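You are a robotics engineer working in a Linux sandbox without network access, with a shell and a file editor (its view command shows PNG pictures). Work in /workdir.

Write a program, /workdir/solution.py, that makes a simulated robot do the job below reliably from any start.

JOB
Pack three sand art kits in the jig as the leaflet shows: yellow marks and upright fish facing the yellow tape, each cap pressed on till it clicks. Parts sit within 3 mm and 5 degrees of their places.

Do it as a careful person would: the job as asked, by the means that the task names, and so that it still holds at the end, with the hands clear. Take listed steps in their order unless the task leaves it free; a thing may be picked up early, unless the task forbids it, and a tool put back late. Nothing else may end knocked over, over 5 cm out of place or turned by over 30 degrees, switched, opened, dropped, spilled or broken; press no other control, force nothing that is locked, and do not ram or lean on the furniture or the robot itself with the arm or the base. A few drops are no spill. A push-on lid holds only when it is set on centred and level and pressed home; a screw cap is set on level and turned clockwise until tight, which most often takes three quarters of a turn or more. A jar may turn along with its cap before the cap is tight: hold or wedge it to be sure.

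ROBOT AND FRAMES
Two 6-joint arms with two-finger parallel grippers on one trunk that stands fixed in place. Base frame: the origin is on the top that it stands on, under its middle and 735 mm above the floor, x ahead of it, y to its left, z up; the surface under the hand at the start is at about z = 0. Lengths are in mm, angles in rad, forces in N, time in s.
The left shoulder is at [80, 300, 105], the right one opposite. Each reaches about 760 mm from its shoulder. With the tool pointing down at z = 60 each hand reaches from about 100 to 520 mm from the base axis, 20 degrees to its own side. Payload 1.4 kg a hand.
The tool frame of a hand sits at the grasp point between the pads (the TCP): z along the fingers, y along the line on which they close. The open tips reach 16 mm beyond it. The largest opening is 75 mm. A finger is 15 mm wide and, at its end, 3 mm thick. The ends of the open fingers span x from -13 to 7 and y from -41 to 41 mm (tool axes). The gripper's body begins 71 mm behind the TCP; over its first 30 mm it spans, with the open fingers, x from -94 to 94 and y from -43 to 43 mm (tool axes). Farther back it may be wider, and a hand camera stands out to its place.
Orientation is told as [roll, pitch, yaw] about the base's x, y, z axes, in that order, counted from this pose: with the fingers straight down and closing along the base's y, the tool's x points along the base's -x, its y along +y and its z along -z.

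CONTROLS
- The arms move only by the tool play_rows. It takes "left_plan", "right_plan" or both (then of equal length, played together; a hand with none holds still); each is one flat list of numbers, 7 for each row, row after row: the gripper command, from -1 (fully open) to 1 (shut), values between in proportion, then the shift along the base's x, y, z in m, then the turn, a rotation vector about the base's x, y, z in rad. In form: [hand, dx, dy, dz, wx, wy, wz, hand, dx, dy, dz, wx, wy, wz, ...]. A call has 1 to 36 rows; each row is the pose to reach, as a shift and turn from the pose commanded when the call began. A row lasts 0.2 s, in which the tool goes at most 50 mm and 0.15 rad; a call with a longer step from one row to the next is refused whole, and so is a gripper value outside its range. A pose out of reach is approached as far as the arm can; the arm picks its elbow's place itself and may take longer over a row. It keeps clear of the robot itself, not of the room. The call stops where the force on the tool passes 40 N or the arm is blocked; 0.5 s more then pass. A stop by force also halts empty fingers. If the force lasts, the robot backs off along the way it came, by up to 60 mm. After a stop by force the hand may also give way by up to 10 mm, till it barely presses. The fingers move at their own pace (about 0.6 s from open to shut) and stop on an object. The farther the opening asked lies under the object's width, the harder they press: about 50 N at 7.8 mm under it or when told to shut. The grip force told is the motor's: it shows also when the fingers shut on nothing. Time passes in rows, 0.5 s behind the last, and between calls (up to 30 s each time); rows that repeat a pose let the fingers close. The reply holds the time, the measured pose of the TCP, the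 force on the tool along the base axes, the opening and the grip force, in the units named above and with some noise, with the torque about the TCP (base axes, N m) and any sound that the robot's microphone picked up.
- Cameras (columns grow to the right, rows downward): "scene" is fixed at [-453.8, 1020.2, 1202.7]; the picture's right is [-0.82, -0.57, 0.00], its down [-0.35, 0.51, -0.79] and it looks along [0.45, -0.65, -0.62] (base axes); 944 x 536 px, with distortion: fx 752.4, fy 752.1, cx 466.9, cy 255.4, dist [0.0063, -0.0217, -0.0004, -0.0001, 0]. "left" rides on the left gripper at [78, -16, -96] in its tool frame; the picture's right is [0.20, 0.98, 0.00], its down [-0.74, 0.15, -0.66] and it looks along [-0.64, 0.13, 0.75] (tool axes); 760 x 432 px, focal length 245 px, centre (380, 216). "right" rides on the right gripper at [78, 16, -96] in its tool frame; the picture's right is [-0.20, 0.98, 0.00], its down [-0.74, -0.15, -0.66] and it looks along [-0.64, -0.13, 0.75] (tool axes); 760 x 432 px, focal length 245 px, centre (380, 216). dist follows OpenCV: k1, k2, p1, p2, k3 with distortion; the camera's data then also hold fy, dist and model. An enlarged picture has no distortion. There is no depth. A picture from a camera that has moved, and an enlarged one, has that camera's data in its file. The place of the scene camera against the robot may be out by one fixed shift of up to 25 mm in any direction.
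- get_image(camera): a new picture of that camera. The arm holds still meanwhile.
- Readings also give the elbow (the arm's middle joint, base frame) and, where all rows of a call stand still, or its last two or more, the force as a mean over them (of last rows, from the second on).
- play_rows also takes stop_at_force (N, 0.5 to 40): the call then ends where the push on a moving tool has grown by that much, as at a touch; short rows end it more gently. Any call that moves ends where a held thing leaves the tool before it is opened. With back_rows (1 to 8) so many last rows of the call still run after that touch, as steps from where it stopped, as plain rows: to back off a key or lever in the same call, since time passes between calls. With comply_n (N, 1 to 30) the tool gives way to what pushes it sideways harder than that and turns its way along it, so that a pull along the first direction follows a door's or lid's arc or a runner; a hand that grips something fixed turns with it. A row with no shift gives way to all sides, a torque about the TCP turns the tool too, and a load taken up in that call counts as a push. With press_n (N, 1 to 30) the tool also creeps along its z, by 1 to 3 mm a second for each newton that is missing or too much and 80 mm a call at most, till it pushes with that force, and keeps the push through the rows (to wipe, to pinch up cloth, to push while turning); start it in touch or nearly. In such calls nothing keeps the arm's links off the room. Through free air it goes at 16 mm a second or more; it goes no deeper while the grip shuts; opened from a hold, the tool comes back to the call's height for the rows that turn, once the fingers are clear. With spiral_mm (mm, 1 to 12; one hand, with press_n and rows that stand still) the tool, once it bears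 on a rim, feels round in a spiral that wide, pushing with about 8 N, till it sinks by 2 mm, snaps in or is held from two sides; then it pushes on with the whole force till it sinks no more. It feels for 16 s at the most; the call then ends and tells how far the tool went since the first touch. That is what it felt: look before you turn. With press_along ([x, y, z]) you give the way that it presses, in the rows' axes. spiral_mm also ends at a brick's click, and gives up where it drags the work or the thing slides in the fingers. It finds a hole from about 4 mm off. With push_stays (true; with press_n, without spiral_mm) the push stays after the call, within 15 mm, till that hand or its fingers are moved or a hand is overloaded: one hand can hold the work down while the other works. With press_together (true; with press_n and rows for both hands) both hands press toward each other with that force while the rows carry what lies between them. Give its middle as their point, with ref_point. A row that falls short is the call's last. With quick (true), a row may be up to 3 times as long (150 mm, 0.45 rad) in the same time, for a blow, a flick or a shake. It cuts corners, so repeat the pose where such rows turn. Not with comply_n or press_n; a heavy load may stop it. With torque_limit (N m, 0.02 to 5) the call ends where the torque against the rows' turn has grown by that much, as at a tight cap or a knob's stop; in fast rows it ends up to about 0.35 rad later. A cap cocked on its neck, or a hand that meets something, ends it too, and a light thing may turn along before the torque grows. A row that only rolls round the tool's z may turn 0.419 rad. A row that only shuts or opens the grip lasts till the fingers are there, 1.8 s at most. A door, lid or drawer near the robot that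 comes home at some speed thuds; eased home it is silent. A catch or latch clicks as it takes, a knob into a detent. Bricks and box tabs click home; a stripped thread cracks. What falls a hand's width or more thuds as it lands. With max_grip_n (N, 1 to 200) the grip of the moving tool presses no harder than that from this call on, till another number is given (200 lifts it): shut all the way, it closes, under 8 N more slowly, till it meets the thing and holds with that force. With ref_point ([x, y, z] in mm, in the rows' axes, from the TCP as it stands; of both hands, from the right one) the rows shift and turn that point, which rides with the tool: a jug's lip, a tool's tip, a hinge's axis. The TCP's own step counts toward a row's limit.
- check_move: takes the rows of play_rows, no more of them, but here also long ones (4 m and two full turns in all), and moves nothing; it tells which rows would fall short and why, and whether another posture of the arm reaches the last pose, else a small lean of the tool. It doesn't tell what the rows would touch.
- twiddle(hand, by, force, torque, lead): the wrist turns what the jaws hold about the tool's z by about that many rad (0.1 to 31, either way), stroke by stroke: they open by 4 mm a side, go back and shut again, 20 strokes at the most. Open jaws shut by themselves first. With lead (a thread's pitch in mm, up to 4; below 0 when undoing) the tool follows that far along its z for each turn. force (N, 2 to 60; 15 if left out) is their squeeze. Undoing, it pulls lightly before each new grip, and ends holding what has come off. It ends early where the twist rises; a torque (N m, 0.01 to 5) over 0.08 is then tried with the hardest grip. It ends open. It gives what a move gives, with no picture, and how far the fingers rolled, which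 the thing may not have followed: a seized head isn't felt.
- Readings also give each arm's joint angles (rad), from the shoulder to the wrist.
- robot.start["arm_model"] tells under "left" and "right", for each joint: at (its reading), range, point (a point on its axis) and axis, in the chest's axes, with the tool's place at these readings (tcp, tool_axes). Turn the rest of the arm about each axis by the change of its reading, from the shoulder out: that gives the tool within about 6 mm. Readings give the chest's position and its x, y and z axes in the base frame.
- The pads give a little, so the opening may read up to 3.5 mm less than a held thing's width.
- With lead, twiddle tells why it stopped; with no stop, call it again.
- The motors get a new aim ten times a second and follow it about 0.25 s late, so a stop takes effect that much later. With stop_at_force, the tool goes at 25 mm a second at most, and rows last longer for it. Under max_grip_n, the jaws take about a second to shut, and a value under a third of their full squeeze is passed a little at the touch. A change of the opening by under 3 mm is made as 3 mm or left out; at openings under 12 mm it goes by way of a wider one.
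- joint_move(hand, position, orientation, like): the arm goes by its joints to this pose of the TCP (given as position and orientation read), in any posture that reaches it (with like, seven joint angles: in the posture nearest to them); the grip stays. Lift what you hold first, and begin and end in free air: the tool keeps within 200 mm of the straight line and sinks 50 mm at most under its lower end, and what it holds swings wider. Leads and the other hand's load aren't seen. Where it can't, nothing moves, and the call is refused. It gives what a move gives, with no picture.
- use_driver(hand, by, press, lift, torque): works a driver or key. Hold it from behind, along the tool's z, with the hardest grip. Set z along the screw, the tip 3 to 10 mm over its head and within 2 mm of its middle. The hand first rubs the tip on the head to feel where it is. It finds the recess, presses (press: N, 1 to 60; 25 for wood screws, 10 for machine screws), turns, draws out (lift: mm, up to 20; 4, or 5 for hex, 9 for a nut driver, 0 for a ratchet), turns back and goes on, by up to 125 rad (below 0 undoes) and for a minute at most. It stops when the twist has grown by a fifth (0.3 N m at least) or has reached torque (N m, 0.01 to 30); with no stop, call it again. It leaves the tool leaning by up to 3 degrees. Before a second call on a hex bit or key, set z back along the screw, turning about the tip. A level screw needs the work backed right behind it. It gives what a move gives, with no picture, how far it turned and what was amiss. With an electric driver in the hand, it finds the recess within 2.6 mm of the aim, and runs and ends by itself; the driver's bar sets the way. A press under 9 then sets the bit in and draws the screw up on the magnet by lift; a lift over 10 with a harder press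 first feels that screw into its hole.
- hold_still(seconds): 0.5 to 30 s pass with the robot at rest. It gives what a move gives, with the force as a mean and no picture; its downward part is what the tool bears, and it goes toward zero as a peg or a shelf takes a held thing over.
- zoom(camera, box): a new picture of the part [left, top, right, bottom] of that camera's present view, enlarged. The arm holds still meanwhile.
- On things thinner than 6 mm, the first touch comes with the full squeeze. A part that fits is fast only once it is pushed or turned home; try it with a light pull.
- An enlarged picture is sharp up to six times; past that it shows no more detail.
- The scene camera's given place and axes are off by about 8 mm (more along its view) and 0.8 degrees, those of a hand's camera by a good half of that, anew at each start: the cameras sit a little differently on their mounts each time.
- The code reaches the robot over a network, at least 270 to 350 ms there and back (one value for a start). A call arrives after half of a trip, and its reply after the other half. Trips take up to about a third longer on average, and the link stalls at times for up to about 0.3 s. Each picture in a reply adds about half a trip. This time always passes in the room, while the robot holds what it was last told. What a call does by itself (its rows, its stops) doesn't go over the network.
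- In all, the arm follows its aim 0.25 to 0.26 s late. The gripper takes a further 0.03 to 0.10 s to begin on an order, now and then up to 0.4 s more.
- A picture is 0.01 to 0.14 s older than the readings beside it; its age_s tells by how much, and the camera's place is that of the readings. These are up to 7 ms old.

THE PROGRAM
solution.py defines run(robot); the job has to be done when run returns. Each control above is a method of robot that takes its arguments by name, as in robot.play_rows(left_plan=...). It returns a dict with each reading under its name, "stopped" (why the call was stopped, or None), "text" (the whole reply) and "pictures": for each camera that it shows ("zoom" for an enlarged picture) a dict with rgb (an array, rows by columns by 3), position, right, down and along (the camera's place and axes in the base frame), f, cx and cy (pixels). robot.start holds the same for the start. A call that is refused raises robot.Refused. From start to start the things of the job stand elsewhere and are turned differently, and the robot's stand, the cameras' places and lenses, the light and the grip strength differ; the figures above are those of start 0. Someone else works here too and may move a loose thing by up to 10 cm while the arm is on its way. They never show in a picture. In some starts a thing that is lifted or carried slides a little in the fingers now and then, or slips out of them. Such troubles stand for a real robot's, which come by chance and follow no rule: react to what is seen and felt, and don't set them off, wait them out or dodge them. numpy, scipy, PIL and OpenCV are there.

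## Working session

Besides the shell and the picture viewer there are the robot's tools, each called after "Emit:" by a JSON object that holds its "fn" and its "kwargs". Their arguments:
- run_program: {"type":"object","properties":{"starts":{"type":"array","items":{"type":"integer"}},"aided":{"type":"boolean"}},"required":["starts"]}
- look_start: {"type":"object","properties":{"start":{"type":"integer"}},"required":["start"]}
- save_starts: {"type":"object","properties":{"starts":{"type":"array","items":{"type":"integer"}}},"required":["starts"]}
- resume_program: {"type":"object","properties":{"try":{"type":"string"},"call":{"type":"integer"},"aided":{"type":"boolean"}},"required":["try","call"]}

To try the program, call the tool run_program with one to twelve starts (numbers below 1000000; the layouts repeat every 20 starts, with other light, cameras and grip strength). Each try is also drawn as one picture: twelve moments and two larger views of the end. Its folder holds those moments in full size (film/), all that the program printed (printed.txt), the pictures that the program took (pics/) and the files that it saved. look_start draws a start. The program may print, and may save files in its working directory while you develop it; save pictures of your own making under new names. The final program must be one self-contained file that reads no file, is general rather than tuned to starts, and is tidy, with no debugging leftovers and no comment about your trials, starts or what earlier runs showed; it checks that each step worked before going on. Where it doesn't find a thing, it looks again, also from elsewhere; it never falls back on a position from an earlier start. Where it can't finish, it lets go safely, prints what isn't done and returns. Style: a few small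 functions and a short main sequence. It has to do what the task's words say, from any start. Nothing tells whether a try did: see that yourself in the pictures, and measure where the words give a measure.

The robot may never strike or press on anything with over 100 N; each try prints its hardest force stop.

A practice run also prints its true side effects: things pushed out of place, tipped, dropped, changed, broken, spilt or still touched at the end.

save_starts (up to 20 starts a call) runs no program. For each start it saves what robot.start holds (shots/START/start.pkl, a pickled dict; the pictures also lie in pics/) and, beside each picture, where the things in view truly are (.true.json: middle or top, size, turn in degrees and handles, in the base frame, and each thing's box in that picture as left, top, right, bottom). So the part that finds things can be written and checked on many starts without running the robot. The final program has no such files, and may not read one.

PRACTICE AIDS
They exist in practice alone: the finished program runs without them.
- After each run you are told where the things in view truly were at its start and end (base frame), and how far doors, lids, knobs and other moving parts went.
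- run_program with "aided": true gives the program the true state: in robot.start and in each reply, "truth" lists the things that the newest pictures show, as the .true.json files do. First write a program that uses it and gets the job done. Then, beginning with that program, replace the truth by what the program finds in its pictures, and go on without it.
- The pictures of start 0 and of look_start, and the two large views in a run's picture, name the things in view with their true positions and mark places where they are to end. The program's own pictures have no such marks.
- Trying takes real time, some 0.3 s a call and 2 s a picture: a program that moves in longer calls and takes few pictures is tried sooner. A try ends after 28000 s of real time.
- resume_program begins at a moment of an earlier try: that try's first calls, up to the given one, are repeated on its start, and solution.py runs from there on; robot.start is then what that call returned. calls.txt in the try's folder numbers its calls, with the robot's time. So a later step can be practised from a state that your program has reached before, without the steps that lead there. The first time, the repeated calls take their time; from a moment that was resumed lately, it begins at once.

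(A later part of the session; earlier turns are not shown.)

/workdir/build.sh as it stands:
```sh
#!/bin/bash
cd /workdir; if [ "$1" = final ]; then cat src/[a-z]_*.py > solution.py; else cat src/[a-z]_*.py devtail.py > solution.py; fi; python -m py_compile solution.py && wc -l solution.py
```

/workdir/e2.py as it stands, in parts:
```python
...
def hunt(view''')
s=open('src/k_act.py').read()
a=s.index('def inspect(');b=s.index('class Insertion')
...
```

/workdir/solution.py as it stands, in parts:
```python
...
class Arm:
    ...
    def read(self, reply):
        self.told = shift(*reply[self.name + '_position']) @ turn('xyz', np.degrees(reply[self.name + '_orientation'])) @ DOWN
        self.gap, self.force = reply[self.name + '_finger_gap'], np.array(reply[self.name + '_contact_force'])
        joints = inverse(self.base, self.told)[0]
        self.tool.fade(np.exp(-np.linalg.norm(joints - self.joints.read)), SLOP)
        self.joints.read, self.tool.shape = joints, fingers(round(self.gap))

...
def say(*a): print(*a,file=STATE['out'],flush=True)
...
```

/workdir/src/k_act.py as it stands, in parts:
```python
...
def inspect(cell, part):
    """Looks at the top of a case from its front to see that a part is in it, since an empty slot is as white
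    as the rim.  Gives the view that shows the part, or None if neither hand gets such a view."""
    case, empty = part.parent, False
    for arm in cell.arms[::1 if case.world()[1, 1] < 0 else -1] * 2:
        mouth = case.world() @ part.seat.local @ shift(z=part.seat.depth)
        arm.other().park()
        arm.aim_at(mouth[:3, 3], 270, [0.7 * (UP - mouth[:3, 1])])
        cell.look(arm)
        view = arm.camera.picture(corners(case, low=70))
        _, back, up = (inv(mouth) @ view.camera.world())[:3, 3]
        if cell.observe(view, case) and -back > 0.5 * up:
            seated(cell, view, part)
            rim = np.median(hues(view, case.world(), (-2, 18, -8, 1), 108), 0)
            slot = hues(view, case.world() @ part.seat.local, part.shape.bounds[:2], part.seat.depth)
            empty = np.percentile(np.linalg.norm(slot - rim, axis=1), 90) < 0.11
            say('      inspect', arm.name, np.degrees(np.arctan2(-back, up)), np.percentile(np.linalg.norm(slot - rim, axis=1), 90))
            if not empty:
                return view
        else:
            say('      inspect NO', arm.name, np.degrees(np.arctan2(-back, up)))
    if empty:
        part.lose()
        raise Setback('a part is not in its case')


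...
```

```bash
cd /workdir; cat src/d_kinematics.py src/e_belief.py src/f_room.py src/g_plan.py
```

```text
# ---------------------------------------------------------------- kinematics

UPPER_ARM, FOREARM, ELBOW_BEND = 264.0, 252.25, 1.811
LOWER = np.array([-2.58, -1.536, 0.35, -1.536, -1.536, -2.059])
UPPER = np.array([2.58, 2.059, 3.054, 1.536, 1.536, 2.059])


def forward(base, joints):
    """The tool's pose for joint angles, and each joint's place and axis."""
    swing, shoulder, elbow, wrist, side, roll = np.moveaxis(joints, -1, 0)[..., None]
    out = np.concatenate([np.cos(swing), np.sin(swing), 0 * swing], -1)
    across = np.cross(UP, out)
    rise, pitch = ELBOW_BEND - shoulder - elbow, np.pi - shoulder - elbow - wrist
    link, zero = out * np.sin(pitch) - UP * np.cos(pitch), -out * np.cos(pitch) - UP * np.sin(pitch)
    z = link * np.cos(side) + across * np.sin(side)
    x = zero * np.cos(roll) + np.cross(z, zero) * np.sin(roll)
    places = np.cumsum([base + 0 * out, 20 * out, UPPER_ARM * (out * np.sin(shoulder) + UP * np.cos(shoulder)),
                        FOREARM * (out * np.cos(rise) + UP * np.sin(rise)), 74 * link, 40 * z], 0)
    pose = np.zeros(out.shape[:-1] + (4, 4))
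    pose[..., :3, :], pose[..., 3, 3] = np.stack([x, np.cross(z, x), z, places[4] + 44 * x + 166.4 * z], -1), 1
    axes = [UP + 0 * out, across, across, across, np.cross(link, across), z]
    return pose, np.moveaxis(places, 0, -2), np.stack(axes, -2)


def inverse(base, pose):
    """The joint angles for a pose of the tool, and how far (rad) the arm then is from being stretched."""
    x, z = pose[..., :3, 0], pose[..., :3, 2]
    centre = pose[..., :3, 3] - 44 * x - 166.4 * z - base
    swing = np.arctan2(centre[..., 1], centre[..., 0])
    out = np.stack([np.cos(swing), np.sin(swing), 0 * swing], -1)
    pitch, side = np.arctan2(dot(z, out), -z[..., 2]), np.arcsin(np.clip(dot(z, np.cross(UP, out)), -1, 1))
    far, high = dot(centre, out) - 20 - 74 * np.sin(pitch), centre[..., 2] + 74 * np.cos(pitch)
    span = np.hypot(far, high)
    bend = np.arccos(np.clip((span ** 2 - UPPER_ARM ** 2 - FOREARM ** 2) / (2 * UPPER_ARM * FOREARM), -1, 1))
    shoulder = np.arctan2(far, high) - np.arctan2(FOREARM * np.sin(bend), UPPER_ARM + FOREARM * np.cos(bend))
    elbow = bend + ELBOW_BEND - np.pi / 2
    zero = -out * np.cos(pitch)[..., None] - UP * np.sin(pitch)[..., None]
    roll = np.arctan2(dot(x, np.cross(z, zero)), dot(x, zero))
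    joints = np.stack([swing, shoulder, elbow, np.pi - pitch - shoulder - elbow, side, roll], -1)
    return joints, (UPPER_ARM + FOREARM - span) / 200


# ---------------------------------------------------------------- what is where

class Belief:
    """One Kalman filter over the poses of all frames: things, arms and cameras."""

    def __init__(self):
        self.frames, self.cov = [], np.zeros((0, 0))

    def slope(self, thing, viewer):
        """How a frame, as seen from another, moves along its own axes with each unknown."""
        slope = np.zeros((6, len(self.cov)))
        for frame, sign in ((thing, 1), (viewer, -1)):
            while frame:
                slope[:, frame.index] += sign * frame.screws()
                frame = frame.parent
        return spread(inv(thing.world())) @ slope

    def doubt(self, thing, viewer):
        slope = self.slope(thing, viewer)
        return np.linalg.cholesky(slope @ self.cov @ slope.T + np.diag([1e-4] * 3 + [1e-8] * 3))

    def learn(self, thing, viewer, found):
        """Takes in a fit, and tells by how many standard deviations it was off the belief.
        However sharp the picture, it is trusted to 0.25 mm and 0.2 degrees at best."""
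        slope = self.slope(thing, viewer)
        shared = self.cov @ slope.T
        scatter = slope @ shared + spread(HERE, 0.25, 0.2) ** 2
        gain = inv(np.eye(6) + found.weight @ scatter)
        self.cov = self.cov - shared @ gain @ found.weight @ shared.T
        self.cov = (self.cov + self.cov.T) / 2
        pull = gain @ found.pull
        for frame in self.frames:
            frame.nudge(shared[frame.index] @ pull)
        return np.sqrt(pull @ scatter @ pull)


class Frame:
    """A pose on a parent frame, with six unknowns in the belief."""

    def __init__(self, belief, parent, local, doubt):
        self.belief, self.index = belief, slice(len(belief.cov), len(belief.cov) + 6)
        belief.frames.append(self)
        belief.cov = np.pad(belief.cov, (0, 6))
        self.first = parent, local, doubt
        self.put(*self.first)

    def put(self, parent, local, doubt):
        self.parent, self.local = parent, local
        self.belief.cov[self.index] = self.belief.cov[:, self.index] = 0
        self.loosen(doubt)

    def loosen(self, doubt):
        self.belief.cov[self.index, self.index] += doubt @ doubt.T

    def fade(self, keep, doubt):
        """Lets an error that doesn't last give way to a new one."""
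        self.local = twist(untwist(self.local) * keep)
        self.belief.cov[self.index] *= keep
        self.belief.cov[:, self.index] *= keep
        self.loosen(doubt * np.sqrt(1 - keep ** 2))

    def rides(self, frame):
        return self.parent is frame or bool(self.parent and self.parent.rides(frame))

    def world(self):
        return self.parent.world() @ self.local if self.parent else self.local

    def screws(self):
        return spread(self.world())

    def nudge(self, step):
        self.local = self.local @ twist(step)


class Joints(Frame):
    """An arm's six joints; in place of a pose, `local` holds the errors of their readings."""

    def __init__(self, belief, base):
        self.read = np.zeros(6)
        super().__init__(belief, base, np.zeros(6), np.diag(np.radians([1.5, 1.5, 1.5, 2.5, 2.5, 3])))

    def origin(self):
        return self.parent.local[:3, 3]

    def world(self):
        return forward(self.origin(), self.read + self.local)[0]

    def screws(self):
        _, places, axes = forward(self.origin(), self.read + self.local)
        return np.r_[np.cross(places, axes).T, axes.T]

    def nudge(self, step):
        self.local = self.local + step


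class Thing(Frame):
    """A frame with a shape.  A part must rise by `depth` to come free; it has a `seat` once it is put in,
    and is `home` once it is known to be all the way down.  A thing with a `heading` may be moved, but not turned round."""

    def __init__(self, belief, shape, parent, local, doubt, depth=0):
        self.shape, self.depth, self.seat, self.home, self.last, self.heading = shape, depth, None, False, None, np.zeros(3)
        super().__init__(belief, parent, local, doubt)

    def settle(self, seat):
        self.put(seat.parent, seat.local, spread(HERE, (0.6, 0.6, 0.8), (1, 0.6, 0.6)))
        self.seat, self.depth = seat, seat.depth

    def proud(self):
        """How far the part stands above its seat."""
        return self.local[2, 3] - self.seat.local[2, 3]

    def lose(self):
        """Forgets all but where the thing was last."""
        self.last, self.seat, self.home = self.last if self.lost() else self.world(), None, False
        self.put(None, NOWHERE, np.zeros((6, 6)))

    def lost(self):
        return self.world()[2, 3] < NOWHERE[2, 3] / 2


class Camera(Frame):
    def __init__(self, belief, robot, name, parent, mount, doubt):
        self.robot, self.name, self.lens = robot, name, View(robot.start['pictures'][name])
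        super().__init__(belief, parent, inv(mount) @ self.lens.pose, doubt)

    def picture(self, points=None):
        """A new view; with points, it is enlarged round them."""
        if points is None:
            return View(self.robot.get_image(camera=self.name)['pictures'][self.name], self)
        pixels, size = self.lens.pixels(apply(inv(self.world()), points)), self.lens.size
        half = size / 2 * np.clip(((np.ptp(pixels, axis=0) + 25) / size).max(), 0.25, 0.8)
        middle = np.clip((pixels.min(0) + pixels.max(0)) / 2, half, size - half)
        box = np.r_[middle - half, middle + half].round().astype(int).tolist()
        return View(self.robot.zoom(camera=self.name, box=box)['pictures']['zoom'], self)


# ---------------------------------------------------------------- keeping clear

FINGER_BALLS = np.array([(x, radius, z, radius) for z, radius, row in (
    (13, 3, (-3.5, 3)), (7, 3.2, (-9.5, -3, 3.5)), (0, 4, (-14, -5, 3)), (-9, 5, (-20, -9, 2)), (-20, 6.5, (-27, -13, 1)),
    (-33, 8.5, (-33, -16, -1)), (-48, 11, (-44, -23, -2)), (-68, 13, (-84, -58, -30, 3))) for x in row], float)
BODY_BALLS = np.array([(x, y, -81, 16) for x in (-82, -56, -28, 0) for y in (-28, 0, 28)]
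                      + [(-44, 0, z, 34) for z in (-115, -145, -175)], float)
CAMERA_BALLS = np.array([(83, 15, -102, 19), (58, 11, -112, 11), (36, 7, -118, 11), (12, 3, -124, 11)], float)
HAND_BOXES = np.reshape([(-12, 7, -1, 1, 6, 16), (-22, 7, -4, 4, -6, 6), (-35, 8, -11, 11, -24, -6),
                         (-52, 8, -20, 20, -48, -24), (-96, 16, -26, 26, -98, -48), (-78, -10, -8, 8, -250, -98),
                         (-10, 100, -12, 12, -135, -85)], (-1, 3, 2))
LINK_RADII = np.array([45, 42, 42, 42, 42, 42, 60, 38])
BULK = len(LINK_RADII) + len(CAMERA_BALLS) + len(BODY_BALLS)


def hand_boxes(gap):
    return HAND_BOXES + np.outer((0, 1, 0), (-1, 1)) * (gap / 2 + 3)


def hand_balls(side, gap):
    """The gripper and its camera as balls (x, y, z, radius) in the tool frame; the fingers come last."""
    finger = FINGER_BALLS + (0, gap / 2, 0, 0)
    return np.vstack([CAMERA_BALLS * (1, -side, 1, 1), BODY_BALLS, finger, finger * (1, -1, 1, 1)])


def part_balls(shape, local):
    """A held part as balls in the tool frame."""
    radius = shape.bounds[1, 1]
    grid = itertools.product(*[np.linspace(low + radius, high - radius, int((high - low) / 18) + 1)
                               for low, high in shape.bounds])
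    return np.array([(*point, radius) for point in apply(local, np.array(list(grid)))])


def arm_balls(base, joints, balls):
    """For each posture, the middles and radii of balls that cover the cranked forearm, the wrist
    and what the tool carries.  The first BULK of them leave out the fingers."""
    tool, places, axes = forward(base, joints)
    elbow, wrist, last = np.moveaxis(places[..., 2:5, :], -2, 0)
    crank = elbow + 0.23 * np.cross(wrist - elbow, axes[..., 1, :])
    motor = wrist + 40 * axes[..., 4, :] + 0.3 * (last - wrist)
    links = np.stack([elbow, *np.linspace(crank, wrist, 5), motor, last], -2)
    return np.concatenate([links, apply(tool, balls[:, :3])], -2), np.r_[LINK_RADII, balls[:, 3]]


class Obstacles:
    """Some boxes, each set with its pose, and some balls."""

    def __init__(self, things, balls=np.zeros((0, 4))):
        things = things + [(balls[:, :3, None] + (0, 0), HERE)]
        boxes = np.concatenate([boxes for boxes, _ in things])
        poses = np.concatenate([np.tile(pose, (len(boxes), 1, 1)) for boxes, pose in things])
        self.radii = np.r_[np.zeros(len(boxes) - len(balls)), balls[:, 3]].astype(np.float32)
        self.half = (np.ptp(boxes, axis=2) / 2).astype(np.float32)
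        self.into = inv(poses @ shift(*boxes.mean(2).T)).astype(np.float32)

    def distance(self, points):
        """How far each point is from the nearest of them; below zero, it's inside."""
        flat = points.reshape(-1, 3).T.astype(np.float32)
        nearest = np.full(flat.shape[1], np.inf, np.float32)
        for into, half, radius in zip(self.into, self.half, self.radii):
            out = abs(into[:3, :3] @ flat + into[:3, 3:]) - half[:, None]
            nearest = np.minimum(nearest, np.sqrt((np.maximum(out, 0) ** 2).sum(0)) + np.minimum(out.max(0), 0) - radius)
        return nearest.reshape(points.shape[:-1])

    def clearance(self, arm, joints, balls):
        """For each posture, the least room round the arm and the balls that its tool carries."""
        places = forward(arm.joints.origin(), joints)[1]
        points, radii = arm_balls(arm.joints.origin(), joints, balls)
        room = np.minimum(self.distance(points), points[..., 2]) - radii
        upper = (places[:, 2:3] - places[:, 1:2]) / UPPER_ARM
        offset = points[:, len(LINK_RADII):] - places[:, 1:2]
        own = np.linalg.norm(offset - upper * np.clip(dot(offset, upper), 0, UPPER_ARM)[..., None], axis=2)
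        ahead = dot(places[:, 4] - places[:, 0], places[:, 1] - places[:, 0]) / 20
        return np.min([room.min(1), (own - balls[:, 3] - 42).min(1), ahead - 30], 0)


def find_way(start, goal, free):
    """Postures that lead from start to goal and are all free, found by growing a tree from each end."""
    def line(a, b):
        return np.linspace(a, b, int(abs(b - a).max() / 0.03) + 2)

    def grow(tree, aim):
        path = min(tree, key=lambda path: np.linalg.norm((path[-1] - aim) * (2, 2, 2, 1, 1, 1)))
        steps = line(path[-1], aim)
        good = free(steps)
        tree.append(np.vstack([path, steps if good.all() else steps[:good.argmin() * 3 // 4]]))
        return tree[-1]

    trees, aim = [[start[None]], [goal[None]]], goal
    for attempt in range(600):
        ours = grow(trees[attempt % 2], aim)
        theirs = grow(trees[1 - attempt % 2], ours[-1])
        if np.allclose(ours[-1], theirs[-1]):
            way = np.vstack([ours, theirs[::-1]])[::1 - 2 * (attempt % 2)]
            for _ in range(60 if attempt else 0):
                a, b = np.sort(RNG.integers(-5, len(way) + 5, 2)).clip(0, len(way) - 1)
                if a < b and free(line(way[a], way[b])).all():
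                    way = np.vstack([way[:a], line(way[a], way[b]), way[b + 1:]])
            return way
        aim = np.clip(start + (goal - start) * RNG.random() + RNG.normal(size=6) * 0.7, LOWER + 0.1, UPPER - 0.1)
    raise Setback('no free way')


# ---------------------------------------------------------------- choosing grasps

Seat = namedtuple('Seat', 'parent local depth')    # a part rests here, and is free once risen by depth
HOVER = 17


class Kind:
    """A kind of part and the grasps that suit it: poses of the tool in the part's frame."""

    def __init__(self, name, shape, force, play, tilt, grasps, turns=(0,)):
        self.name, self.shape, self.force, self.tilt = name, shape, force, tilt
        self.turns = np.array([turn('z', angle) for angle in turns])
        pose, width, cost, sees_foot = map(np.array, zip(*grasps))
        part = Obstacles([(shape.boxes, HERE)])
        body = np.vstack([CAMERA_BALLS * (1, 0, 1, 1), BODY_BALLS])
        fits = (part.distance(apply(pose, body[:, :3])) - body[:, 3]).min(1) > 3
        self.pose, self.width, self.cost, self.sees_foot = pose[fits], width[fits], cost[fits], sees_foot[fits]
        self.gap, finger = self.width + play, FINGER_BALLS[:, :3] * (1, 0, 1)
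        self.lowest = (apply(self.pose, finger)[..., 2] - FINGER_BALLS[:, 3]).min(1)
        backs = np.arange(20, 140, 5)
        gaps = part.distance(apply(self.pose[:, None] @ shift(z=-backs), finger)) - FINGER_BALLS[:, 3]
        self.standoff = backs[(gaps.min(2) > 8).argmax(1)]

    def nearest(self, pose, grasp):
        """Of the grasps as wide as this one, the one that is most like a pose of the tool."""
        return np.where(self.width == self.width[grasp], separation(self.pose, pose), np.inf).argmin()

    def sink(self, depth):
        """For each grasp, how deep it brings the part into a seat before the fingers must let go."""
        return np.minimum(depth, self.lowest - 17 if depth > 50 else np.full(len(self.pose), np.inf))

    def shares(self):
        """For each two grasps, from 0 to 1, how freely two hands can hold the part with them at once."""
        balls = np.array([hand_balls(0, gap) for gap in self.gap])
        points = np.concatenate([apply(self.pose @ shift(z=-back), balls[..., :3]) for back in (0, 30)], 1)
        radii, bulky, room = np.tile(balls[..., 3], 2), np.tile(np.arange(balls.shape[1]) < BULK - len(LINK_RADII), 2), []
        for pose, gap in zip(self.pose, self.gap):
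            hand, body = Obstacles([(hand_boxes(gap), pose)]), Obstacles([(hand_boxes(gap)[4:], pose)])
            room.append(np.minimum((hand.distance(points) - radii).min(1), (body.distance(points) - radii)[:, bulky].min(1) - 30))
        return np.clip(np.minimum(room, np.transpose(room)) / 10, 0, 1)


def upright_grasps(sides, width, half, xs, heights, best_height, cost=0):
    """Grasps from above on an upright part; for placing it, its foot must be in the camera's view."""
    for side, x, z, lean in itertools.product(sides, xs, heights, (-45, -30, -22, -15, -7, 0, 7, 15, 22, 30, 37, 45, 60)):
        pose = shift(x, 0, z) @ turn('y', -lean) @ DOWN
        foot = apply(inv(pose), np.array([[-half, 0, 0]]))[0]
        yield (turn('z', side) @ pose, width, cost + abs(lean - 5) / 200 + abs(x) / 250 + abs(z - best_height) / 250,
               3 < np.degrees(np.arctan2(78 - foot[0], foot[2] + 96)) < 30.5)


def other_grasps(axes, width, points, angles, cost=0.1):
    """Grasps that close along the y of these axes, with the fingertips at these points of the part."""
    for side, point, angle in itertools.product((0, 180), points, angles):
        pose = shift(*point) @ axes @ turn('y', angle) @ turn('z', side) @ DOWN @ shift(z=-16)
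        yield pose, width, cost + max(abs(angle - np.median(angles)) - 45, 0) / 30, False


FACES, EDGES, HEIGHTS, BELOW = (0, 180), (90, 270), (52, 60, 68, 76, 88, 100), (135, 180, 225)
CASES = Kind('case', CASE, 40, 24, 5, [
    *upright_grasps(FACES, 23, 47, (-32, -16, 0, 16, 32), (88,), 88),
    *other_grasps(HERE, 19, [(0, 0, 30)], BELOW),
    *other_grasps(HERE, 19, [(17, 0, 40)], (90,)),
    *other_grasps(HERE, 19, [(-17, 0, 40)], (-90,))])
BOARDS = Kind('board', BOARD, 50, 28, 10, [
    *upright_grasps(FACES, 2, 42, (-30, 0, 30), HEIGHTS, 72),
    *other_grasps(HERE, 2, [(0, 0, 26)], BELOW)])
STRIPS = Kind('strip', STRIP, 30, 28, 10, [
    *upright_grasps(FACES, 6, 12, (0,), HEIGHTS, 72),
    *upright_grasps(EDGES, 25, 3, (0,), HEIGHTS, 72, 0.3),
    *other_grasps(HERE, 6, [(0, 0, 24)], (160, 180, 200)),
    *other_grasps(turn('z', 90), 25, [(0, -1.5, 35)], (90,), 1.5),
    *other_grasps(turn('z', 270), 25, [(0, 1.5, 35)], (90,), 1.5)])
STICKS = Kind('stick', STICK, 40, 28, 10, [
    *upright_grasps((0,), 6, 3, (0,), HEIGHTS[:5], 72),
    *other_grasps(HERE, 6, [(0, 0, 24)], (180,)),
    *other_grasps(HERE, 6, [(-1.5, 0, 35)], (90,), 1.5)], range(0, 360, 15))
CAPS = Kind('cap', CAP, 45, 14, 4, [
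    *upright_grasps(FACES, 24, 49, (-32, -16, 0, 16, 32), (28,), 28),
    *other_grasps(turn('x', 90), 32.5, [(x, 7, 16.25) for x in (-37, 37)], (-60, -30, -15, 0, 15, 30, 60)),
    *other_grasps(turn('x', 90) @ turn('z', 90), 36, [(0, 6, 42)], (-30, -15, 0), 0.2),
    *other_grasps(HERE, 24, [(24, 0, 16)], (90, 135)),
    *other_grasps(HERE, 24, [(-24, 0, 16)], (-90, -135))], (0, 180))


def entry(arm, pose, depth, sink, tilt):
    """The pose of a part that is sunk so far in its seat.  At the mouth it leans toward the arm's
    shoulder, which lets the arm reach higher; deeper in, it stands nearly upright."""
    mouth = pose[..., :3, 3] + UP * depth
    axis = np.cross(mouth - arm.joints.origin(), UP)
    angle = np.radians(tilt) * np.interp(sink, np.array([3, 12, 22, 45]) * min(depth / 25, 1), (1, 0.65, 0.3, 0.1))
    step = np.zeros(np.broadcast_shapes(axis.shape[:-1], np.shape(sink)) + (6,))
    step[..., :3], step[..., 3:] = mouth, axis / np.linalg.norm(axis, axis=-1, keepdims=True) * angle[..., None]
    return twist(step) @ shift(z=-np.asarray(sink)) @ shift(*np.moveaxis(-pose[..., :3, 3], -1, 0)) @ pose


def ease(arm, kind, pose, depth, obstacles, tilt=0):
    """For each grasp, from 0 to 1, how easily the arm takes or leaves a part at this pose with it;
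    and how the part is best taken to be turned for that."""
    pose, sink = pose @ kind.turns[:, None], kind.sink(depth)
    low, middle, high = [entry(arm, pose, depth, d, tilt) @ kind.pose for d in (sink, np.minimum(sink, 22), -HOVER)]
    back = shift(z=10) @ low if depth > 50 else low @ shift(z=-kind.standoff)
    joints, margin = arm.solve(np.stack([low, back, high, middle]))
    score = np.minimum(margin.min(0) / 0.12, 1.0) * (sink >= min(depth, 18))
    for gap in np.unique(kind.gap):
        able = (score > 0) & (kind.gap == gap)
        if able.any():
            room = obstacles.clearance(arm, joints[:3, able].reshape(-1, 6), hand_balls(arm.side, gap))
            score[able] = np.minimum(score[able], room.reshape(3, -1).min(0) / 5)
    return np.maximum(score.max(0), 0), score.argmax(0)


def best_route(kind, taking, leaving):
    """The chain of (arm, grasp) that best leads from taking a part to leaving it, and its worth.
    Both tables tell how easy that is for each arm and grasp; each further link is a hand-over."""
    def price(table):
        return np.where(table > 0.05, 1 - table, np.inf)

    ahead, links = [price(leaving * kind.sees_foot) + kind.cost], []
    for _ in range(3):
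        totals = price(taking) + np.array(ahead)
        if totals.min() < 0.5 * len(ahead):
            break
        options = price(kind.shares) + ahead[-1][::-1, None] + 0.5
        links.append(options.argmin(2))
        ahead.append(options.min(2) + kind.cost / 2)
    totals = price(taking) + np.array(ahead)
    count, arm, grasp = np.unravel_index(totals.argmin(), totals.shape)
    route = [(arm, grasp)]
    for link in links[:count][::-1]:
        route.append((1 - route[-1][0], link[route[-1]]))
    return totals.min(), route


def meeting(giver, taker, hold, grasp, backs, obstacles):
    """A pose in free air where one arm can hold a part out and the other can take it."""
    poses = shift(*RNG.uniform((150, -150, 200), (400, 150, 480), (5000, 3)).T)
    poses[:, :3, :3] = Rotation.random(len(poses), random_state=RNG).as_matrix()
    for size in (1, 0.6, 0.3, 0):
        solved = [arm.solve(np.stack([poses @ pose, poses @ pose @ shift(z=-back)]))
                  for arm, pose, back in zip((giver, taker), (hold, grasp), backs)]
        score = np.minimum(solved[0][1], solved[1][1]).min(0)
        best = np.argsort(-score)[:60]
        bodies = []
        for arm, (joints, _) in zip((giver, taker), solved):
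            room = obstacles.clearance(arm, joints[:, best].reshape(-1, 6), hand_balls(arm.side, 60))
            score[best] = np.minimum(score[best], room.reshape(2, -1).min(0) / 200)
            bodies.append(arm_balls(arm.joints.origin(), joints[0, best], hand_balls(arm.side, 60)))
        for (links, _), (others, radii) in (bodies, bodies[::-1]):
            room = np.linalg.norm(links[:, :len(LINK_RADII), None] - others[:, None], axis=3) - LINK_RADII[:, None] - radii
            score[best] = np.minimum(score[best], (room.min((1, 2)) - 20) / 200)
        best = best[np.argsort(-score[best])[:20]]
        steps = RNG.normal(size=(60, 20, 6)) * size * (50, 50, 50, 0.3, 0.3, 0.3)
        poses = np.vstack([poses[best], *(poses[best] @ twist(steps))])
    return poses[0], score[best[0]]
```

```bash
cd /workdir; cat src/h_arm.py src/i_cell.py src/j_survey.py devtail.py
```

```text
# ---------------------------------------------------------------- an arm

SLOP = spread(HERE, 1.3, 0.5)    # what the joints' errors leave unexplained of the tool's pose
REST = np.array([0, -0.3, 1.05, 0.45, 0, 0])
Hold = namedtuple('Hold', 'part kind grasp gap')


class Arm:
    def __init__(self, cell, name, side):
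        self.cell, self.name, self.side = cell, name, side
        self.base = np.array([60, 300 * side, 105.0])
        self.joints = Joints(cell.belief, Frame(cell.belief, None, shift(*self.base), spread(HERE, 8, 0)))
        self.tool = Thing(cell.belief, None, self.joints, HERE, SLOP)
        self.grip, self.hold, self.lead = -1, None, np.zeros(3)
        self.read(cell.robot.start)
        self.camera = Camera(cell.belief, cell.robot, name, self.tool, self.told, spread(HERE, 4, 0.3))

    def read(self, reply):
        self.told = shift(*reply[self.name + '_position']) @ turn('xyz', np.degrees(reply[self.name + '_orientation'])) @ DOWN
        self.gap, self.force = reply[self.name + '_finger_gap'], np.array(reply[self.name + '_contact_force'])
        joints = inverse(self.base, self.told)[0]
        self.tool.fade(np.exp(-np.linalg.norm(joints - self.joints.read)), SLOP)
        self.joints.read, self.tool.shape = joints, fingers(round(self.gap))

    def other(self):
        return self.cell.arms[self.side > 0]

    def posture(self):
        return self.joints.read + self.joints.local

    def solve(self, poses):
        """The postures for poses of the tool, and how far (rad) they keep from the arm's limits."""
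        joints, slack = inverse(self.joints.origin(), poses @ inv(self.tool.local))
        read = joints - self.joints.local
        return joints, np.minimum(np.minimum(read - LOWER, UPPER - read).min(-1), slack)

    def balls(self):
        balls = hand_balls(self.side, self.gap)
        return np.vstack([balls, part_balls(self.hold.part.shape, self.hold.part.local)]) if self.hold else balls

    def body(self):
        """The arm as an obstacle for the other one."""
        tool, places, _ = forward(self.joints.origin(), self.posture())
        links = np.column_stack(arm_balls(self.joints.origin(), self.posture(), np.zeros((0, 4))))
        return Obstacles([(hand_boxes(self.gap), tool)], np.vstack([links, np.c_[np.linspace(*places[1:3], 6), np.full(6, 45)]]))

    def gauge(self, drops=(0,)):
        """A function that tells for postures the room left to the things, and that to the other arm, which may yet drop."""
        def rooms(joints):
            points, radii = arm_balls(self.joints.origin(), joints, balls)
            apart = np.min([other.distance(points + drop * UP) - radii for drop in drops], (0, 2))
            return np.stack([obstacles.clearance(self, joints, balls), apart], 1)

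        obstacles, other, balls = self.cell.obstacles(self), self.other().body(), self.balls()
        return rooms

    def shapes(self):
        """The hand and the two long links, which may hide things from a camera."""
        _, places, axes = forward(self.joints.origin(), self.posture())
        links = shift(*places[1:3].T)
        for link, way in zip(links, np.diff(places[1:4], axis=0) / [[UPPER_ARM], [FOREARM]]):
            link[:3, :3] = np.c_[np.cross(axes[1], way), axes[1], way]
        return [(self.tool.shape, self.tool.world())] + [(LINK, link) for link in links]

    def play(self, steps, **options):
        """Plays rows (shift in mm, turn), and keeps count of how far the command leads the tool."""
        plan = np.c_[np.full(len(steps), self.grip), steps * (1e-3, 1e-3, 1e-3, 1, 1, 1)]
        reply = self.cell.robot.play_rows(**{self.name + '_plan': plan.ravel().tolist()}, **options)
        self.lead = self.lead + steps[-1, :3] + self.told[:3, 3] - reply[self.name + '_position']
        self.cell.snaps += 'snap' in str(reply.get('heard'))
        for arm in self.cell.arms:
            arm.read(reply)
        if self.hold and self.gap < self.hold.gap - max(0.6, self.hold.gap / 4):
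            self.hold.part.lose()
            self.hold = None
            raise Setback('a part slipped out of the fingers')
        if reply['stopped']:
            raise Setback(reply['stopped'])

    def push(self, way, rows):
        self.play(np.linspace(0, np.r_[way, 0, 0, 0], rows + 1)[1:])

    def relax(self):
        """Takes back the command's lead, so that the tool no longer presses."""
        self.push(-self.lead, int(np.linalg.norm(self.lead) / 10) + 1)

    def follow(self, postures, pace=40):
        """Takes the tool through some postures, by at most `pace` mm a row, and tells whether it got there."""
        poses = np.vstack([[self.told], forward(self.base, np.array(postures) - self.joints.local)[0]])
        steps = untwist(inv(poses[:-1]) @ poses[1:])
        lasts = np.maximum(np.linalg.norm(steps[:, :3], axis=1), np.linalg.norm(steps[:, 3:], axis=1) * 330) / pace
        clock = np.r_[0, np.cumsum(lasts + 1e-6)]
        place = np.interp(np.linspace(0, clock[-1], int(clock[-1]) + 2)[1:], clock, np.arange(len(poses)))
        leg = np.minimum(place.astype(int), len(steps) - 1)
        rows, origin = poses[leg] @ twist(steps[leg] * (place - leg)[:, None]), self.told
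        for chunk in np.array_split(rows, len(rows) // 24 + 1):
            self.play(np.c_[chunk[:, :3, 3] - origin[:3, 3], untwist(chunk @ inv(origin))[:, 3:]])
            origin = chunk[-1]
            if separation(origin, self.told, 150) > 28:
                return False
        return True

    def slide(self, *poses, pace=15):
        """Moves the tool straight through some poses nearby."""
        joints, margin = self.solve(np.array(poses))
        if margin.min() < -0.04 or not self.follow(joints, pace):
            raise Setback('a pose is out of reach')

    def travel(self, goal):
        """Goes to a posture, round whatever is in the way; if it is halted, it gives the other arm a wider berth."""
        def free(joints):
            far = np.linalg.norm(joints[:, None] - ends, axis=2)[..., None]
            needed = np.minimum(room + 30 * far, np.maximum(room - 2, 8) + (30, 2 * berth) * np.maximum(far - 0.3, 0))
            return (rooms(joints) > np.minimum(needed.min(1), (18, berth))).all(1)

        for berth in (50, 75, 100):
            ends, rooms = np.array([self.posture(), goal]), self.gauge()
            room = rooms(ends) - 1
            way = find_way(*ends, free)
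            if self.follow(way, rooms(way).min(1).clip(12, 40)):
                return
        raise Setback('an arm is held up')

    def reach(self, *poses):
        """Travels to the first of these poses that is easy to reach, or else to the last."""
        joints, margin = self.solve(np.array(poses))
        easy = (margin > 0.04) & (self.gauge()(joints).min(1) > 6)
        if not easy.any() and margin[-1] < -0.02:
            raise Setback('a pose is out of reach')
        self.travel(joints[easy.argmax() if easy.any() else -1])

    def park(self):
        if abs(self.posture() - REST).max() > 0.2:
            self.travel(REST)

    def aim_at(self, point, distance, sides):
        """Brings the camera to where it sees a point well, clear of the fingers and at best from one of these sides."""
        obstacles, other, rooms = self.cell.obstacles(self), self.other().body(), self.gauge((0, 80))
        joints = RNG.uniform(LOWER + 0.15, UPPER - 0.15, (40000, 6))
        joints[:, 0] = np.arctan2(*(point - self.base)[1::-1]) + joints[:, 0] / 2
        for size in (0.3, 0.2, 0.1, 0):
            cameras = forward(self.joints.origin(), joints)[0] @ self.camera.local
            sight = point - cameras[:, :3, 3]
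            far = np.linalg.norm(sight, axis=1)
            x, y, z = np.einsum('nc,nck->kn', sight / far[:, None], cameras[:, :3, :3])
            flaw = (2 * x ** 2 + 5 * (y + 0.38) ** 2 + 5 * (z - 0.92) ** 2 + 8 * np.maximum(y + 0.25, 0)
                    + 1.5 * abs(np.log(far / distance)) + 2 * (sight @ np.transpose(sides)).min(1) / far)
            best = np.argsort(flaw)[:900]
            rays = point - sight[best, None] * np.linspace(0.15, 0.9, 14)[:, None]
            view = np.minimum(obstacles.distance(rays), other.distance(rays)).min(1)
            room = rooms(joints[best])
            flaw = flaw[best] + np.clip(2 - view / 10, 0, 3) + np.maximum((35, 65) - room, 0).sum(1) / 12
            joints = joints[best[np.argsort(flaw)[:30]]]
            joints = np.vstack([joints, *(joints + RNG.normal(size=(29, 30, 6)) * size)]).clip(LOWER + 0.15, UPPER - 0.15)
        if room[flaw.argmin()].min() < 20:
            raise Setback('no place to look from')
        self.travel(joints[0])

    def set_gap(self, gap, force=200):
        self.grip = float(np.clip(1 - 2 * gap / 75, -1, 1))
        self.play(np.zeros((1, 6)), max_grip_n=force)


# ---------------------------------------------------------------- the work place

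TRUNK = np.reshape([(-150, 48, -48, 48, 0, 70), (-150, 25, -30, 30, 0, 800), (20, 100, 260, 340, 0, 130),
                    (20, 100, -340, -260, 0, 130), (-900, -130, -900, 900, 0, 900), (730, 900, -900, 900, 0, 900)], (-1, 3, 2))
LOW_AIR = np.reshape((110, 900, -900, 900, 0, 135), (1, 3, 2))


def surroundings(right, left, far):
    """Boxes for what stands round the job's things: baskets and walls beside them, the leaflet behind."""
    beside = np.reshape([(150, 900, -1999, right - 25, 0, 90), (150, 900, left + 40, 1999, 0, 80),
                         (-900, 900, -1999, right - 230, 0, 900), (-900, 900, left + 400, 1999, 0, 900)], (-1, 3, 2))
    return [(beside, HERE), (np.reshape((0, 300, right + 60, left - 120, 0, 305), (1, 3, 2)), shift(far) @ turn('y', 30))]


def level_doubt(pose, mm, degrees, rise=0.0, tilt=0.0):
    """The doubt of a thing that may have slid and turned on the table."""
    return spread(inv(pose) @ shift(*pose[:3, 3]), (mm, mm, rise), (tilt, tilt, degrees))


def turned_round(shape, pose):
    """The pose in which a thing's main body lies just the same, but the other way round."""
    middle = shift(*apply(pose, shape.boxes[:1].mean(2))[0])
    return middle @ turn('z', 180) @ inv(middle) @ pose


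def levelled(pose, like):
    """A thing's pose when it lies as in `like`, but is slid and turned on the table to where it is in `pose`."""
    change = pose @ inv(like)
    yaw = np.arctan2(change[1, 0] - change[0, 1], change[0, 0] + change[1, 1])
    return shift(*pose[:2, 3]) @ turn('z', np.degrees(yaw)) @ shift(*-like[:2, 3]) @ like


class Cell:
    """The robot and all that it knows of the table."""

    def __init__(self, robot):
        self.robot, self.belief, self.things, self.failures, self.snaps = robot, Belief(), [], [], 0
        self.keep_out = surroundings(-520, 560, 400) + surroundings(min(robot.start['right_position'][1] + 130, -200), 300, 400)
        self.arms = [Arm(self, 'left', 1), Arm(self, 'right', -1)]
        self.scene = Camera(self.belief, robot, 'scene', None, HERE, spread(HERE, 15, 0.8))
        self.probe = Thing(self.belief, None, None, HERE, np.zeros((6, 6)))
        self.rig = list(self.belief.frames)
        self.mistrust = 0    # how far pictures and setbacks speak against what was learnt of the rig

    def forget(self):
        """Drops what was learnt of the arms and cameras, and where the jig, the rack and the tray stand."""
        for frame in self.rig:
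            frame.put(*frame.first)
        for thing in self.all(JIG, RACK, TRAY):
            thing.lose()
        self.mistrust = 0

    def add(self, shape, parent=None, local=NOWHERE, doubt=np.zeros((6, 6)), depth=0):
        self.things.append(Thing(self.belief, shape, parent, local, doubt, depth))
        return self.things[-1]

    def all(self, *shapes):
        return [thing for thing in self.things if thing.shape in shapes]

    def obstacles(self, arm=None, but=()):
        """The things that a moving arm must keep clear of; with no arm given, only what stands on the table."""
        tools = [other.tool for other in self.arms if arm in (other, None)]
        boxes = [(thing.shape.boxes, thing.world()) for thing in self.things if thing not in but and thing.parent not in tools]
        unsure = any(thing.lost() for thing in self.things) and arm and arm.told[2, 3] > 170
        return Obstacles(boxes + [(TRUNK, HERE)] + self.keep_out + [(LOW_AIR, HERE)] * bool(unsure))

    def riders(self, thing):
        return [(rider.shape, inv(thing.world()) @ rider.world()) for rider in self.things if rider.rides(thing)]

    def others(self, thing):
        """All that a picture may show besides a thing and its riders."""
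        others = [(other.shape, other.world()) for other in self.things if other is not thing and not other.rides(thing)]
        return others + [shape for arm in self.arms for shape in arm.shapes()[arm.tool is thing:]]

    def measure(self, view, thing, stand_in=None, tries=3):
        """Fits a thing to a view, near to where it, or a stand-in, is believed to be."""
        view.pose, frame = view.camera.world(), stand_in or thing
        doubt = self.belief.doubt(frame, view.camera)
        return fit(view, thing.shape, self.riders(thing), frame.world(), self.others(thing), doubt, tries)

    def flip(self, view, part, pose):
        """The half turn, if any, by which a part truly lies otherwise than in this pose.
        Its outline is much the same either way round, but its colours are not."""
        middle = shift(*part.shape.boxes[0].mean(1))
        flips = [middle @ turn(axis, 180) @ inv(middle) for axis in 'xyz']
        votes = [vote(view, part.shape, (pose @ flip, pose), self.others(part)) for flip in flips]
        return flips[np.argmax(votes)] if max(votes) > 0.25 else None

    def observe(self, view, thing, least=0.3):
        """Learns a thing's pose from a view, and tells whether the view shows it."""
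        found = self.measure(view, thing)
        if found.merit > least:
            self.belief.learn(thing, view.camera, found)
        return found.merit > least

    def track(self, view, thing, doubt, swings=()):
        """Observes a thing that has probably stayed in place, but may have shifted within this doubt,
        and swung about its parent's y by one of these angles; gives the best fit."""
        best, swung = self.measure(view, thing), None
        least, unmoved = max(best.merit + 0.12, 0.4), best.pose
        for swing in (0, *swings):
            if best.merit < (0.5 if swing else 0.7):
                self.probe.put(thing.parent, turn('y', swing) @ thing.local, doubt)
                found = self.measure(view, thing, self.probe)
                if (found.merit > max(least + 0.1 * bool(swing), best.merit)
                        and vote(view, thing.shape, (found.pose, unmoved), self.others(thing)) > -0.05):
                    best, swung = found, self.probe.local
        if swung is not None:
            thing.local = swung
            thing.loosen(doubt)
        if best.merit > 0.25:
            self.belief.learn(thing, view.camera, best)
        return best

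    def look(self, arm):
        """Takes a picture and brings the jig, rack and tray, and with them the arm, up to date."""
        view = arm.camera.picture()
        for thing in self.all(JIG, RACK, TRAY):
            thing.loosen(level_doubt(thing.world(), 0.4, 0.1))
            marks = apply(inv(arm.camera.world()) @ thing.world(), thing.shape.marks)
            doubt = np.linalg.norm(self.belief.doubt(thing, arm.camera)[:3])
            if doubt < 70 and (view.shows(marks) & (dot(marks, marks) < 600 ** 2)).mean() > 0.7:
                found = self.measure(view, thing, tries=3 + int(doubt / 6))
                if found.merit > np.interp(doubt, (10, 25), (0.45, 0.6)):
                    self.mistrust = max(self.mistrust, self.belief.learn(thing, view.camera, found))
        return view

    def overview(self, point, arm=None):
        """A view of a place from above, by the given hand or else by the nearer one."""
        arm = arm or self.arms[int(point[1] < 0)]
        arm.other().park()
        arm.aim_at(np.r_[point[:2], 0], 350, [UP])
        view = self.look(arm)
        self.observe(view, arm.tool, 0.4)
        return view

    def find(self, view, thing, rests, area, sure):
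        """Searches a view for a thing that lies anywhere in an area, and tells whether it was found.
        Only what is found for sure is learnt from; else a glimpse will do."""
        def vacant(poses):
            return taken.distance(apply(poses, thing.shape.bounds.mean(1)[None]))[..., 0] > thing.shape.bounds[1, 1] / 3

        def trial(pose, tries):
            pose = turned_round(thing.shape, pose) if pose[:3, 0] @ thing.heading < 0 else pose
            self.probe.put(None, pose, level_doubt(pose, np.ptp(thing.shape.bounds, axis=1).max() / 25, 5, *rests.uneven))
            found = self.measure(view, thing, self.probe, tries)
            return found.merit * np.sqrt(found.share) * vacant(found.pose), pose, found

        def evidence(trial):
            return trial[0] * trial[2].count ** 0.25

        view.pose = view.camera.world()
        others = [other for other in self.things if other is not thing and (thing.depth or not other.depth)]
        taken = Obstacles([(other.shape.boxes, other.world()) for other in others] + [(TRUNK, HERE)] + self.keep_out * bool(thing.depth))
        guesses = hunt(view, thing.shape.carrying(self.riders(thing)), rests.poses, area, vacant) + [thing.world()] * (not thing.lost())
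        trials = sorted([trial(pose, 1) for pose in guesses], key=evidence)
        likely = [levelled(found.pose, pose) for _, pose, found in trials[-3:]]
        trials = [trial(pose, 3) for pose in likely + [turned_round(thing.shape, pose) for pose in likely[-2:]]]
        merit, pose, found = max(trials, key=evidence, default=(0, None, None))
        if merit < rests.merit * (1 if sure else 0.65):
            return False
        if thing.depth and (flip := self.flip(view, thing, found.pose)) is not None:
            _, pose, found = trial(found.pose @ flip, 3)
        pose = pose if sure else levelled(found.pose, pose)
        thing.put(None, pose, level_doubt(pose, 60, 20, *rests.uneven))
        if sure:
            self.belief.learn(thing, view.camera, found)
        return True


# ---------------------------------------------------------------- finding the things

TABLE_AREA = (130, 460, -560, 620)
RACK_SLOTS = ((BOARD, -50, (0.8, 1, 0.3), (1.5, 0.3, 0.8)), (STRIP, 33, (1, 1, 0.3), (2.5, 1.5, 3)), (STICK, 85, (1, 1, 0.3), (3, 3, 0)))

# How a thing may lie, give or take some mm in height and degrees in tilt, and how well it must then fit a picture.
Rests = namedtuple('Rests', 'poses uneven merit')
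LEVEL, ON_TRAY = Rests([HERE], (0, 0), 0.42), Rests([shift(z=9), shift(z=21) @ turn('x', 90)], (4, 3), 0.6)


def tumbled(shape):
    """How a dropped part may have come to rest: standing, or lying and rolled any way."""
    lying = turn('y', 0 if shape is CAP else 90) @ shift(*-shape.bounds.mean(1))
    poses = [HERE] + [turn('x', roll) @ lying for roll in range(0, 360, 30 if shape is CAP else 90)]
    return Rests([shift(z=5 - apply(pose, shape.marks)[:, 2].min()) @ pose for pose in poses], (5, 10), 0.6 if shape is CAP else 0.5)


def near(thing, reach):
    return ((thing.last if thing.lost() else thing.world())[:2, 3:] + (-reach, reach)).ravel()


def park(cell):
    for arm in sorted(cell.arms, key=lambda arm: bool(arm.hold)):
        arm.park()


def confirm(cell, thing, rests, reach):
    """Looks from close by where a thing is believed to be, and tells whether it is within reach of that."""
    view = cell.overview(thing.world()[:2, 3])
    if thing.depth:
        view = view.camera.picture(apply(thing.world(), thing.shape.marks * 3))
    return cell.find(view, thing, rests, near(thing, reach), True)


def locate(cell, things, rests, area):
    """Searches an area for lost things, by the scene camera and then by the hands from one place after
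    another.  What is glimpsed must also show in a second view from close by."""
    x0, x1, y0, y1 = area
    for attempt in range(10):
        if attempt:
            view = cell.overview(((x0 + x1) / 2, y0 + (y1 - y0) * (0.1 + 0.8 * ((attempt * 0.618 + 0.1) % 1))))
        else:
            view = cell.scene.picture(np.array(list(itertools.product((x0, x1), (y0, y1), (0, 100)))))
        for thing in [thing for thing in things if thing.lost() and cell.find(view, thing, rests, area, False)]:
            if not confirm(cell, thing, rests, 80):
                thing.lose()
        if not any(thing.lost() for thing in things):
            return
    raise Setback('something of the job is not to be seen')


def calibrate(cell):
    """Finds the jig, the rack and the tray, and learns from them how far the arms are out.
    If the pictures contradict each other, it begins anew."""
    _, rack, tray = fixtures = cell.all(JIG, RACK, TRAY)
    for _ in range(3):
        cell.forget()
        with contextlib.suppress(Setback):
            locate(cell, fixtures, LEVEL, TABLE_AREA)
            marks = np.concatenate([apply(thing.world(), thing.shape.marks) for thing in (rack, tray)])
            cell.keep_out = surroundings(marks[:, 1].min(), marks[:, 1].max(), apply(rack.world(), RACK.marks)[:, 0].max())
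            for arm in cell.arms[::-1]:
                for thing in sorted(fixtures, key=lambda thing: -arm.side * thing.world()[1, 3])[:2] * 2:
                    cell.overview(thing.world()[:2, 3], arm)
            park(cell)
            if cell.mistrust < 3.2:
                return
    if any(thing.lost() for thing in fixtures):
        raise Setback('the jig, the rack or the tray is not to be seen')


def survey(cell):
    """Finds all the things of the job."""
    _, rack, tray = [cell.add(shape) for shape in (JIG, RACK, TRAY)]
    for y in ROWS:
        cell.add(CASE, tray, shift(58, y, 11), spread(HERE, (0.8, 0.8, 0.3), (0.5, 0.3, 0.8)), 14)
        for shape, x, mm, degrees in RACK_SLOTS:
            cell.add(shape, rack, shift(x, y, 12), spread(HERE, mm, degrees), 21.5)
    for arm in cell.arms:
        arm.follow(np.linspace(arm.posture() - (0, 0.35, 0, 0, 0, 0), REST, 20))
    calibrate(cell)
    for thing in cell.all(JIG, RACK, TRAY):
        thing.heading = thing.world()[:3, 0]
    locate(cell, [cell.add(CAP, depth=10) for _ in POCKETS], ON_TRAY, near(tray, 160))


def take_stock(cell, kind):
    """Looks anew for whatever may have been moved or dropped."""
    park(cell)
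    if cell.mistrust > 6:
        calibrate(cell)
    loose = [part for part in cell.all(kind.shape) if not part.parent]
    for thing in cell.all(JIG, RACK, TRAY) + loose:
        usual = (ON_TRAY if thing.shape is CAP else tumbled(thing.shape)) if thing in loose else LEVEL
        if thing.lost() or not confirm(cell, thing, usual, 130):
            thing.lose()
            locate(cell, [thing], tumbled(thing.shape) if thing in loose else LEVEL, near(thing, 250))


# ---- development only
def yaw_of(pose): return np.degrees(np.arctan2(pose[1, 0], pose[0, 0]))
import pickle, time, traceback, sys
np.set_printoptions(precision=2,suppress=True,linewidth=200)
LOG=[];NAMES={id(v):k for k,v in list(globals().items()) if isinstance(v,Shape)}
def nm(s): return NAMES.get(id(s),'fingers')
def gapof(s): return None if id(s) in NAMES else round(2*float(s.quads[8,0,1]))
def ref(s): return nm(s) if id(s) in NAMES else gapof(s)
STATE={'n':0,'out':open('log.txt','w'),'cell':None}
def say(*a): print(*a,file=STATE['out'],flush=True)
class Rec:
    def __init__(s,robot): s.r=robot;s.start=robot.start;s.Refused=robot.Refused
    def __getattr__(s,k):
        def call(**a):
            r=getattr(s.r,k)(**a);STATE['n']+=1;STATE['last']=r
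            for p in r.get('pictures',{}).values(): p['n']=STATE['n']
            if 'truth' in r: LOG.append(('truth',STATE['n'],r['truth']))
            if k=='play_rows':
                h='left' if 'left_plan' in a else 'right';pl=np.reshape(a[h+'_plan'],(-1,7))
                LOG.append(('play',STATE['n'],h,pl,{x:y for x,y in a.items() if 'plan' not in x},{x[len(h)+1:]:y for x,y in r.items() if x.startswith(h)},r['stopped']))
                o={x:y for x,y in a.items() if 'plan' not in x}
                extra={x:y for x,y in r.items() if not x.startswith(('left','right','chest','arm_model')) and x not in('text','pictures','truth','time') and y is not None}
                say(f"#{STATE['n']} t={r['time']:.0f} {h} rows={len(pl)} d={pl[-1,1:4]*1000} p={np.array(r[h+'_position'])} f={np.array(r[h+'_contact_force'])} gap={r[h+'_finger_gap']}",o or '',extra or '')
                if r['stopped'] or 'press_n' in o or 'ound' in r['text'] or 'heard' in r['text']: say('   TEXT',' | '.join(l for l in r['text'].split('\n') if not l.startswith(('left','right','chest','time')))[:600])
            else: say(f"#{STATE['n']} {k}",a)
            return r
        return call
_vi=View.__init__
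def _vinit(s,p,c=None):
    _vi(s,p,c);s.n=p.get('n',0);s.told=s.pose.copy()
View.__init__=_vinit
_fit=fit
def fit(view,shape,riders,guess,others,doubt,tries):
    views=[view];f=_fit(view,shape,riders,guess,others,doubt,tries)
    LOG.append(('fit',STATE['n'],[(v.n,v.pose.copy(),v.told[:3,3],v.f,v.centre) for v in views],ref(shape),[(ref(s),p) for s,p in riders],guess,[(ref(s),p.astype(np.float32)) for s,p in others],doubt,tuple(f)))
    d=untwist(inv(guess)@f.pose);d[3:]=np.degrees(d[3:]);sd=np.sqrt((doubt**2).sum(1));sd[3:]=np.degrees(sd[3:])
    if not STATE.get('quiet'): say(f'    fit[{len(LOG)-1}] {nm(shape)} merit {f.merit:.2f} n {f.count} sh {f.share:.2f} step {d} sd {sd}')
    return f
_find=Cell.find
def _f(s,view,thing,*a):
    STATE['quiet']=1;k=len(LOG);r=_find(s,view,thing,*a);STATE['quiet']=0
    m=sorted([(round(float(l[-1][0]*l[-1][2]**.5),2),i+k) for i,l in enumerate(LOG[k:]) if l[0]=='fit'])[::-1][:4]
    say('    find',view.camera.name,nm(thing.shape),r,m,thing.world()[:3,3],round(yaw_of(thing.world()),1),thing.world()[2,:3]);return r
Cell.find=_f
def _wrap(name):
    f=globals()[name]
    def g(*a,**k):
        say('>>',name,*[getattr(x,'name',None) or (nm(x.shape)+str(x.world()[:3,3].round()) if isinstance(x,Thing) else x if isinstance(x,(int,np.integer)) else '') for x in a]);return f(*a,**k)
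    globals()[name]=g
for _n in ('survey','locate','take','put','hand_over','take_stock','square_up','press','set_down'):
    if _n in globals(): _wrap(_n)
_ia=Insertion.approach
def _a(s): say('>> put',s.arm.name,s.kind.name,s.grasp);_ia(s)
Insertion.approach=_a
_ci=Cell.__init__
def _c(s,r): STATE['cell']=s;_ci(s,r)
Cell.__init__=_c
_si=Setback.__init__
def _s(s,*a): STATE.setdefault('sb',[]).append(f"#{STATE['n']} {str(a[0])[:70]}");say('!! SETBACK',*a);_si(s,*a)
Setback.__init__=_s
_run=run
def run(robot):
    t0=time.process_time()
    try: _run(Rec(robot))
    except Exception: print(traceback.format_exc().split('\n')[-2][:150]);traceback.print_exc(file=STATE['out'])
    c=STATE['cell']
    for t in c.things: say('END',nm(t.shape),apply(t.world(),t.shape.bounds.mean(1)[None])[0],round(yaw_of(t.world()),1),t.home)
    for a in c.arms: say('ARM',a.name,np.degrees(a.joints.local),a.joints.origin()-a.base,a.camera.local[:3,3])
    import resource;print('cpu %.0f rss %d'%(time.process_time()-t0,resource.getrusage(0).ru_maxrss/1024),STATE.get('sb',''))
    pickle.dump(LOG,open('log.pkl','wb'))
_tr=Arm.follow
def _t(s,*a,**k):
    r=_tr(s,*a,**k)
    if not r: say('!! HALTED',s.name);STATE.setdefault('sb',[]).append(f"#{STATE['n']} halted")
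    return r
Arm.follow=_t
```

```bash
cd /workdir; cp -r src src_024; python - <<'E'
import re
s=open('src/k_act.py').read()
s=s.replace("""        else:
            say('      inspect NO', arm.name, np.degrees(np.arctan2(-back, up)))
""","")
s=re.sub(r"^ +say\(.*\n","",s,flags=re.M)
open('src/k_act.py','w').write(s)
E
diff src/k_act.py src_024/k_act.py; ./build.sh final; grep -n "say\|print\|open(" solution.py; python -m pyflakes solution.py 2>&1 | head; awk 'length>130' solution.py | wc -l; cp solution.py sol_final1.py
```

```text
182a183
>             say('      lag', sink, [], [float(lag)], 'lead', self.arm.lead)
203a205
>             say('      poke', untwist(self.offset), 'tilt', self.tilt)
229a232
>             say('      inspect', arm.name, np.degrees(np.arctan2(-back, up)), np.percentile(np.linalg.norm(slot - rim, axis=1), 90))
231a235,236
>         else:
>             say('      inspect NO', arm.name, np.degrees(np.arctan2(-back, up)))
268a274
>         say('      square', rise, gap)
294a301
>         say('      skew', kind is STRIPS and view and skew(view, part.parent.world() @ part.seat.local), part.proud())
1733 solution.py
1621:        print(f'A {kind.name} may not sit right in its place.')
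1732:        print(f'Gave up: {trouble}.  Not packed: {", ".join(missing)}.')
python3.13: No module named pyflakes
5
```

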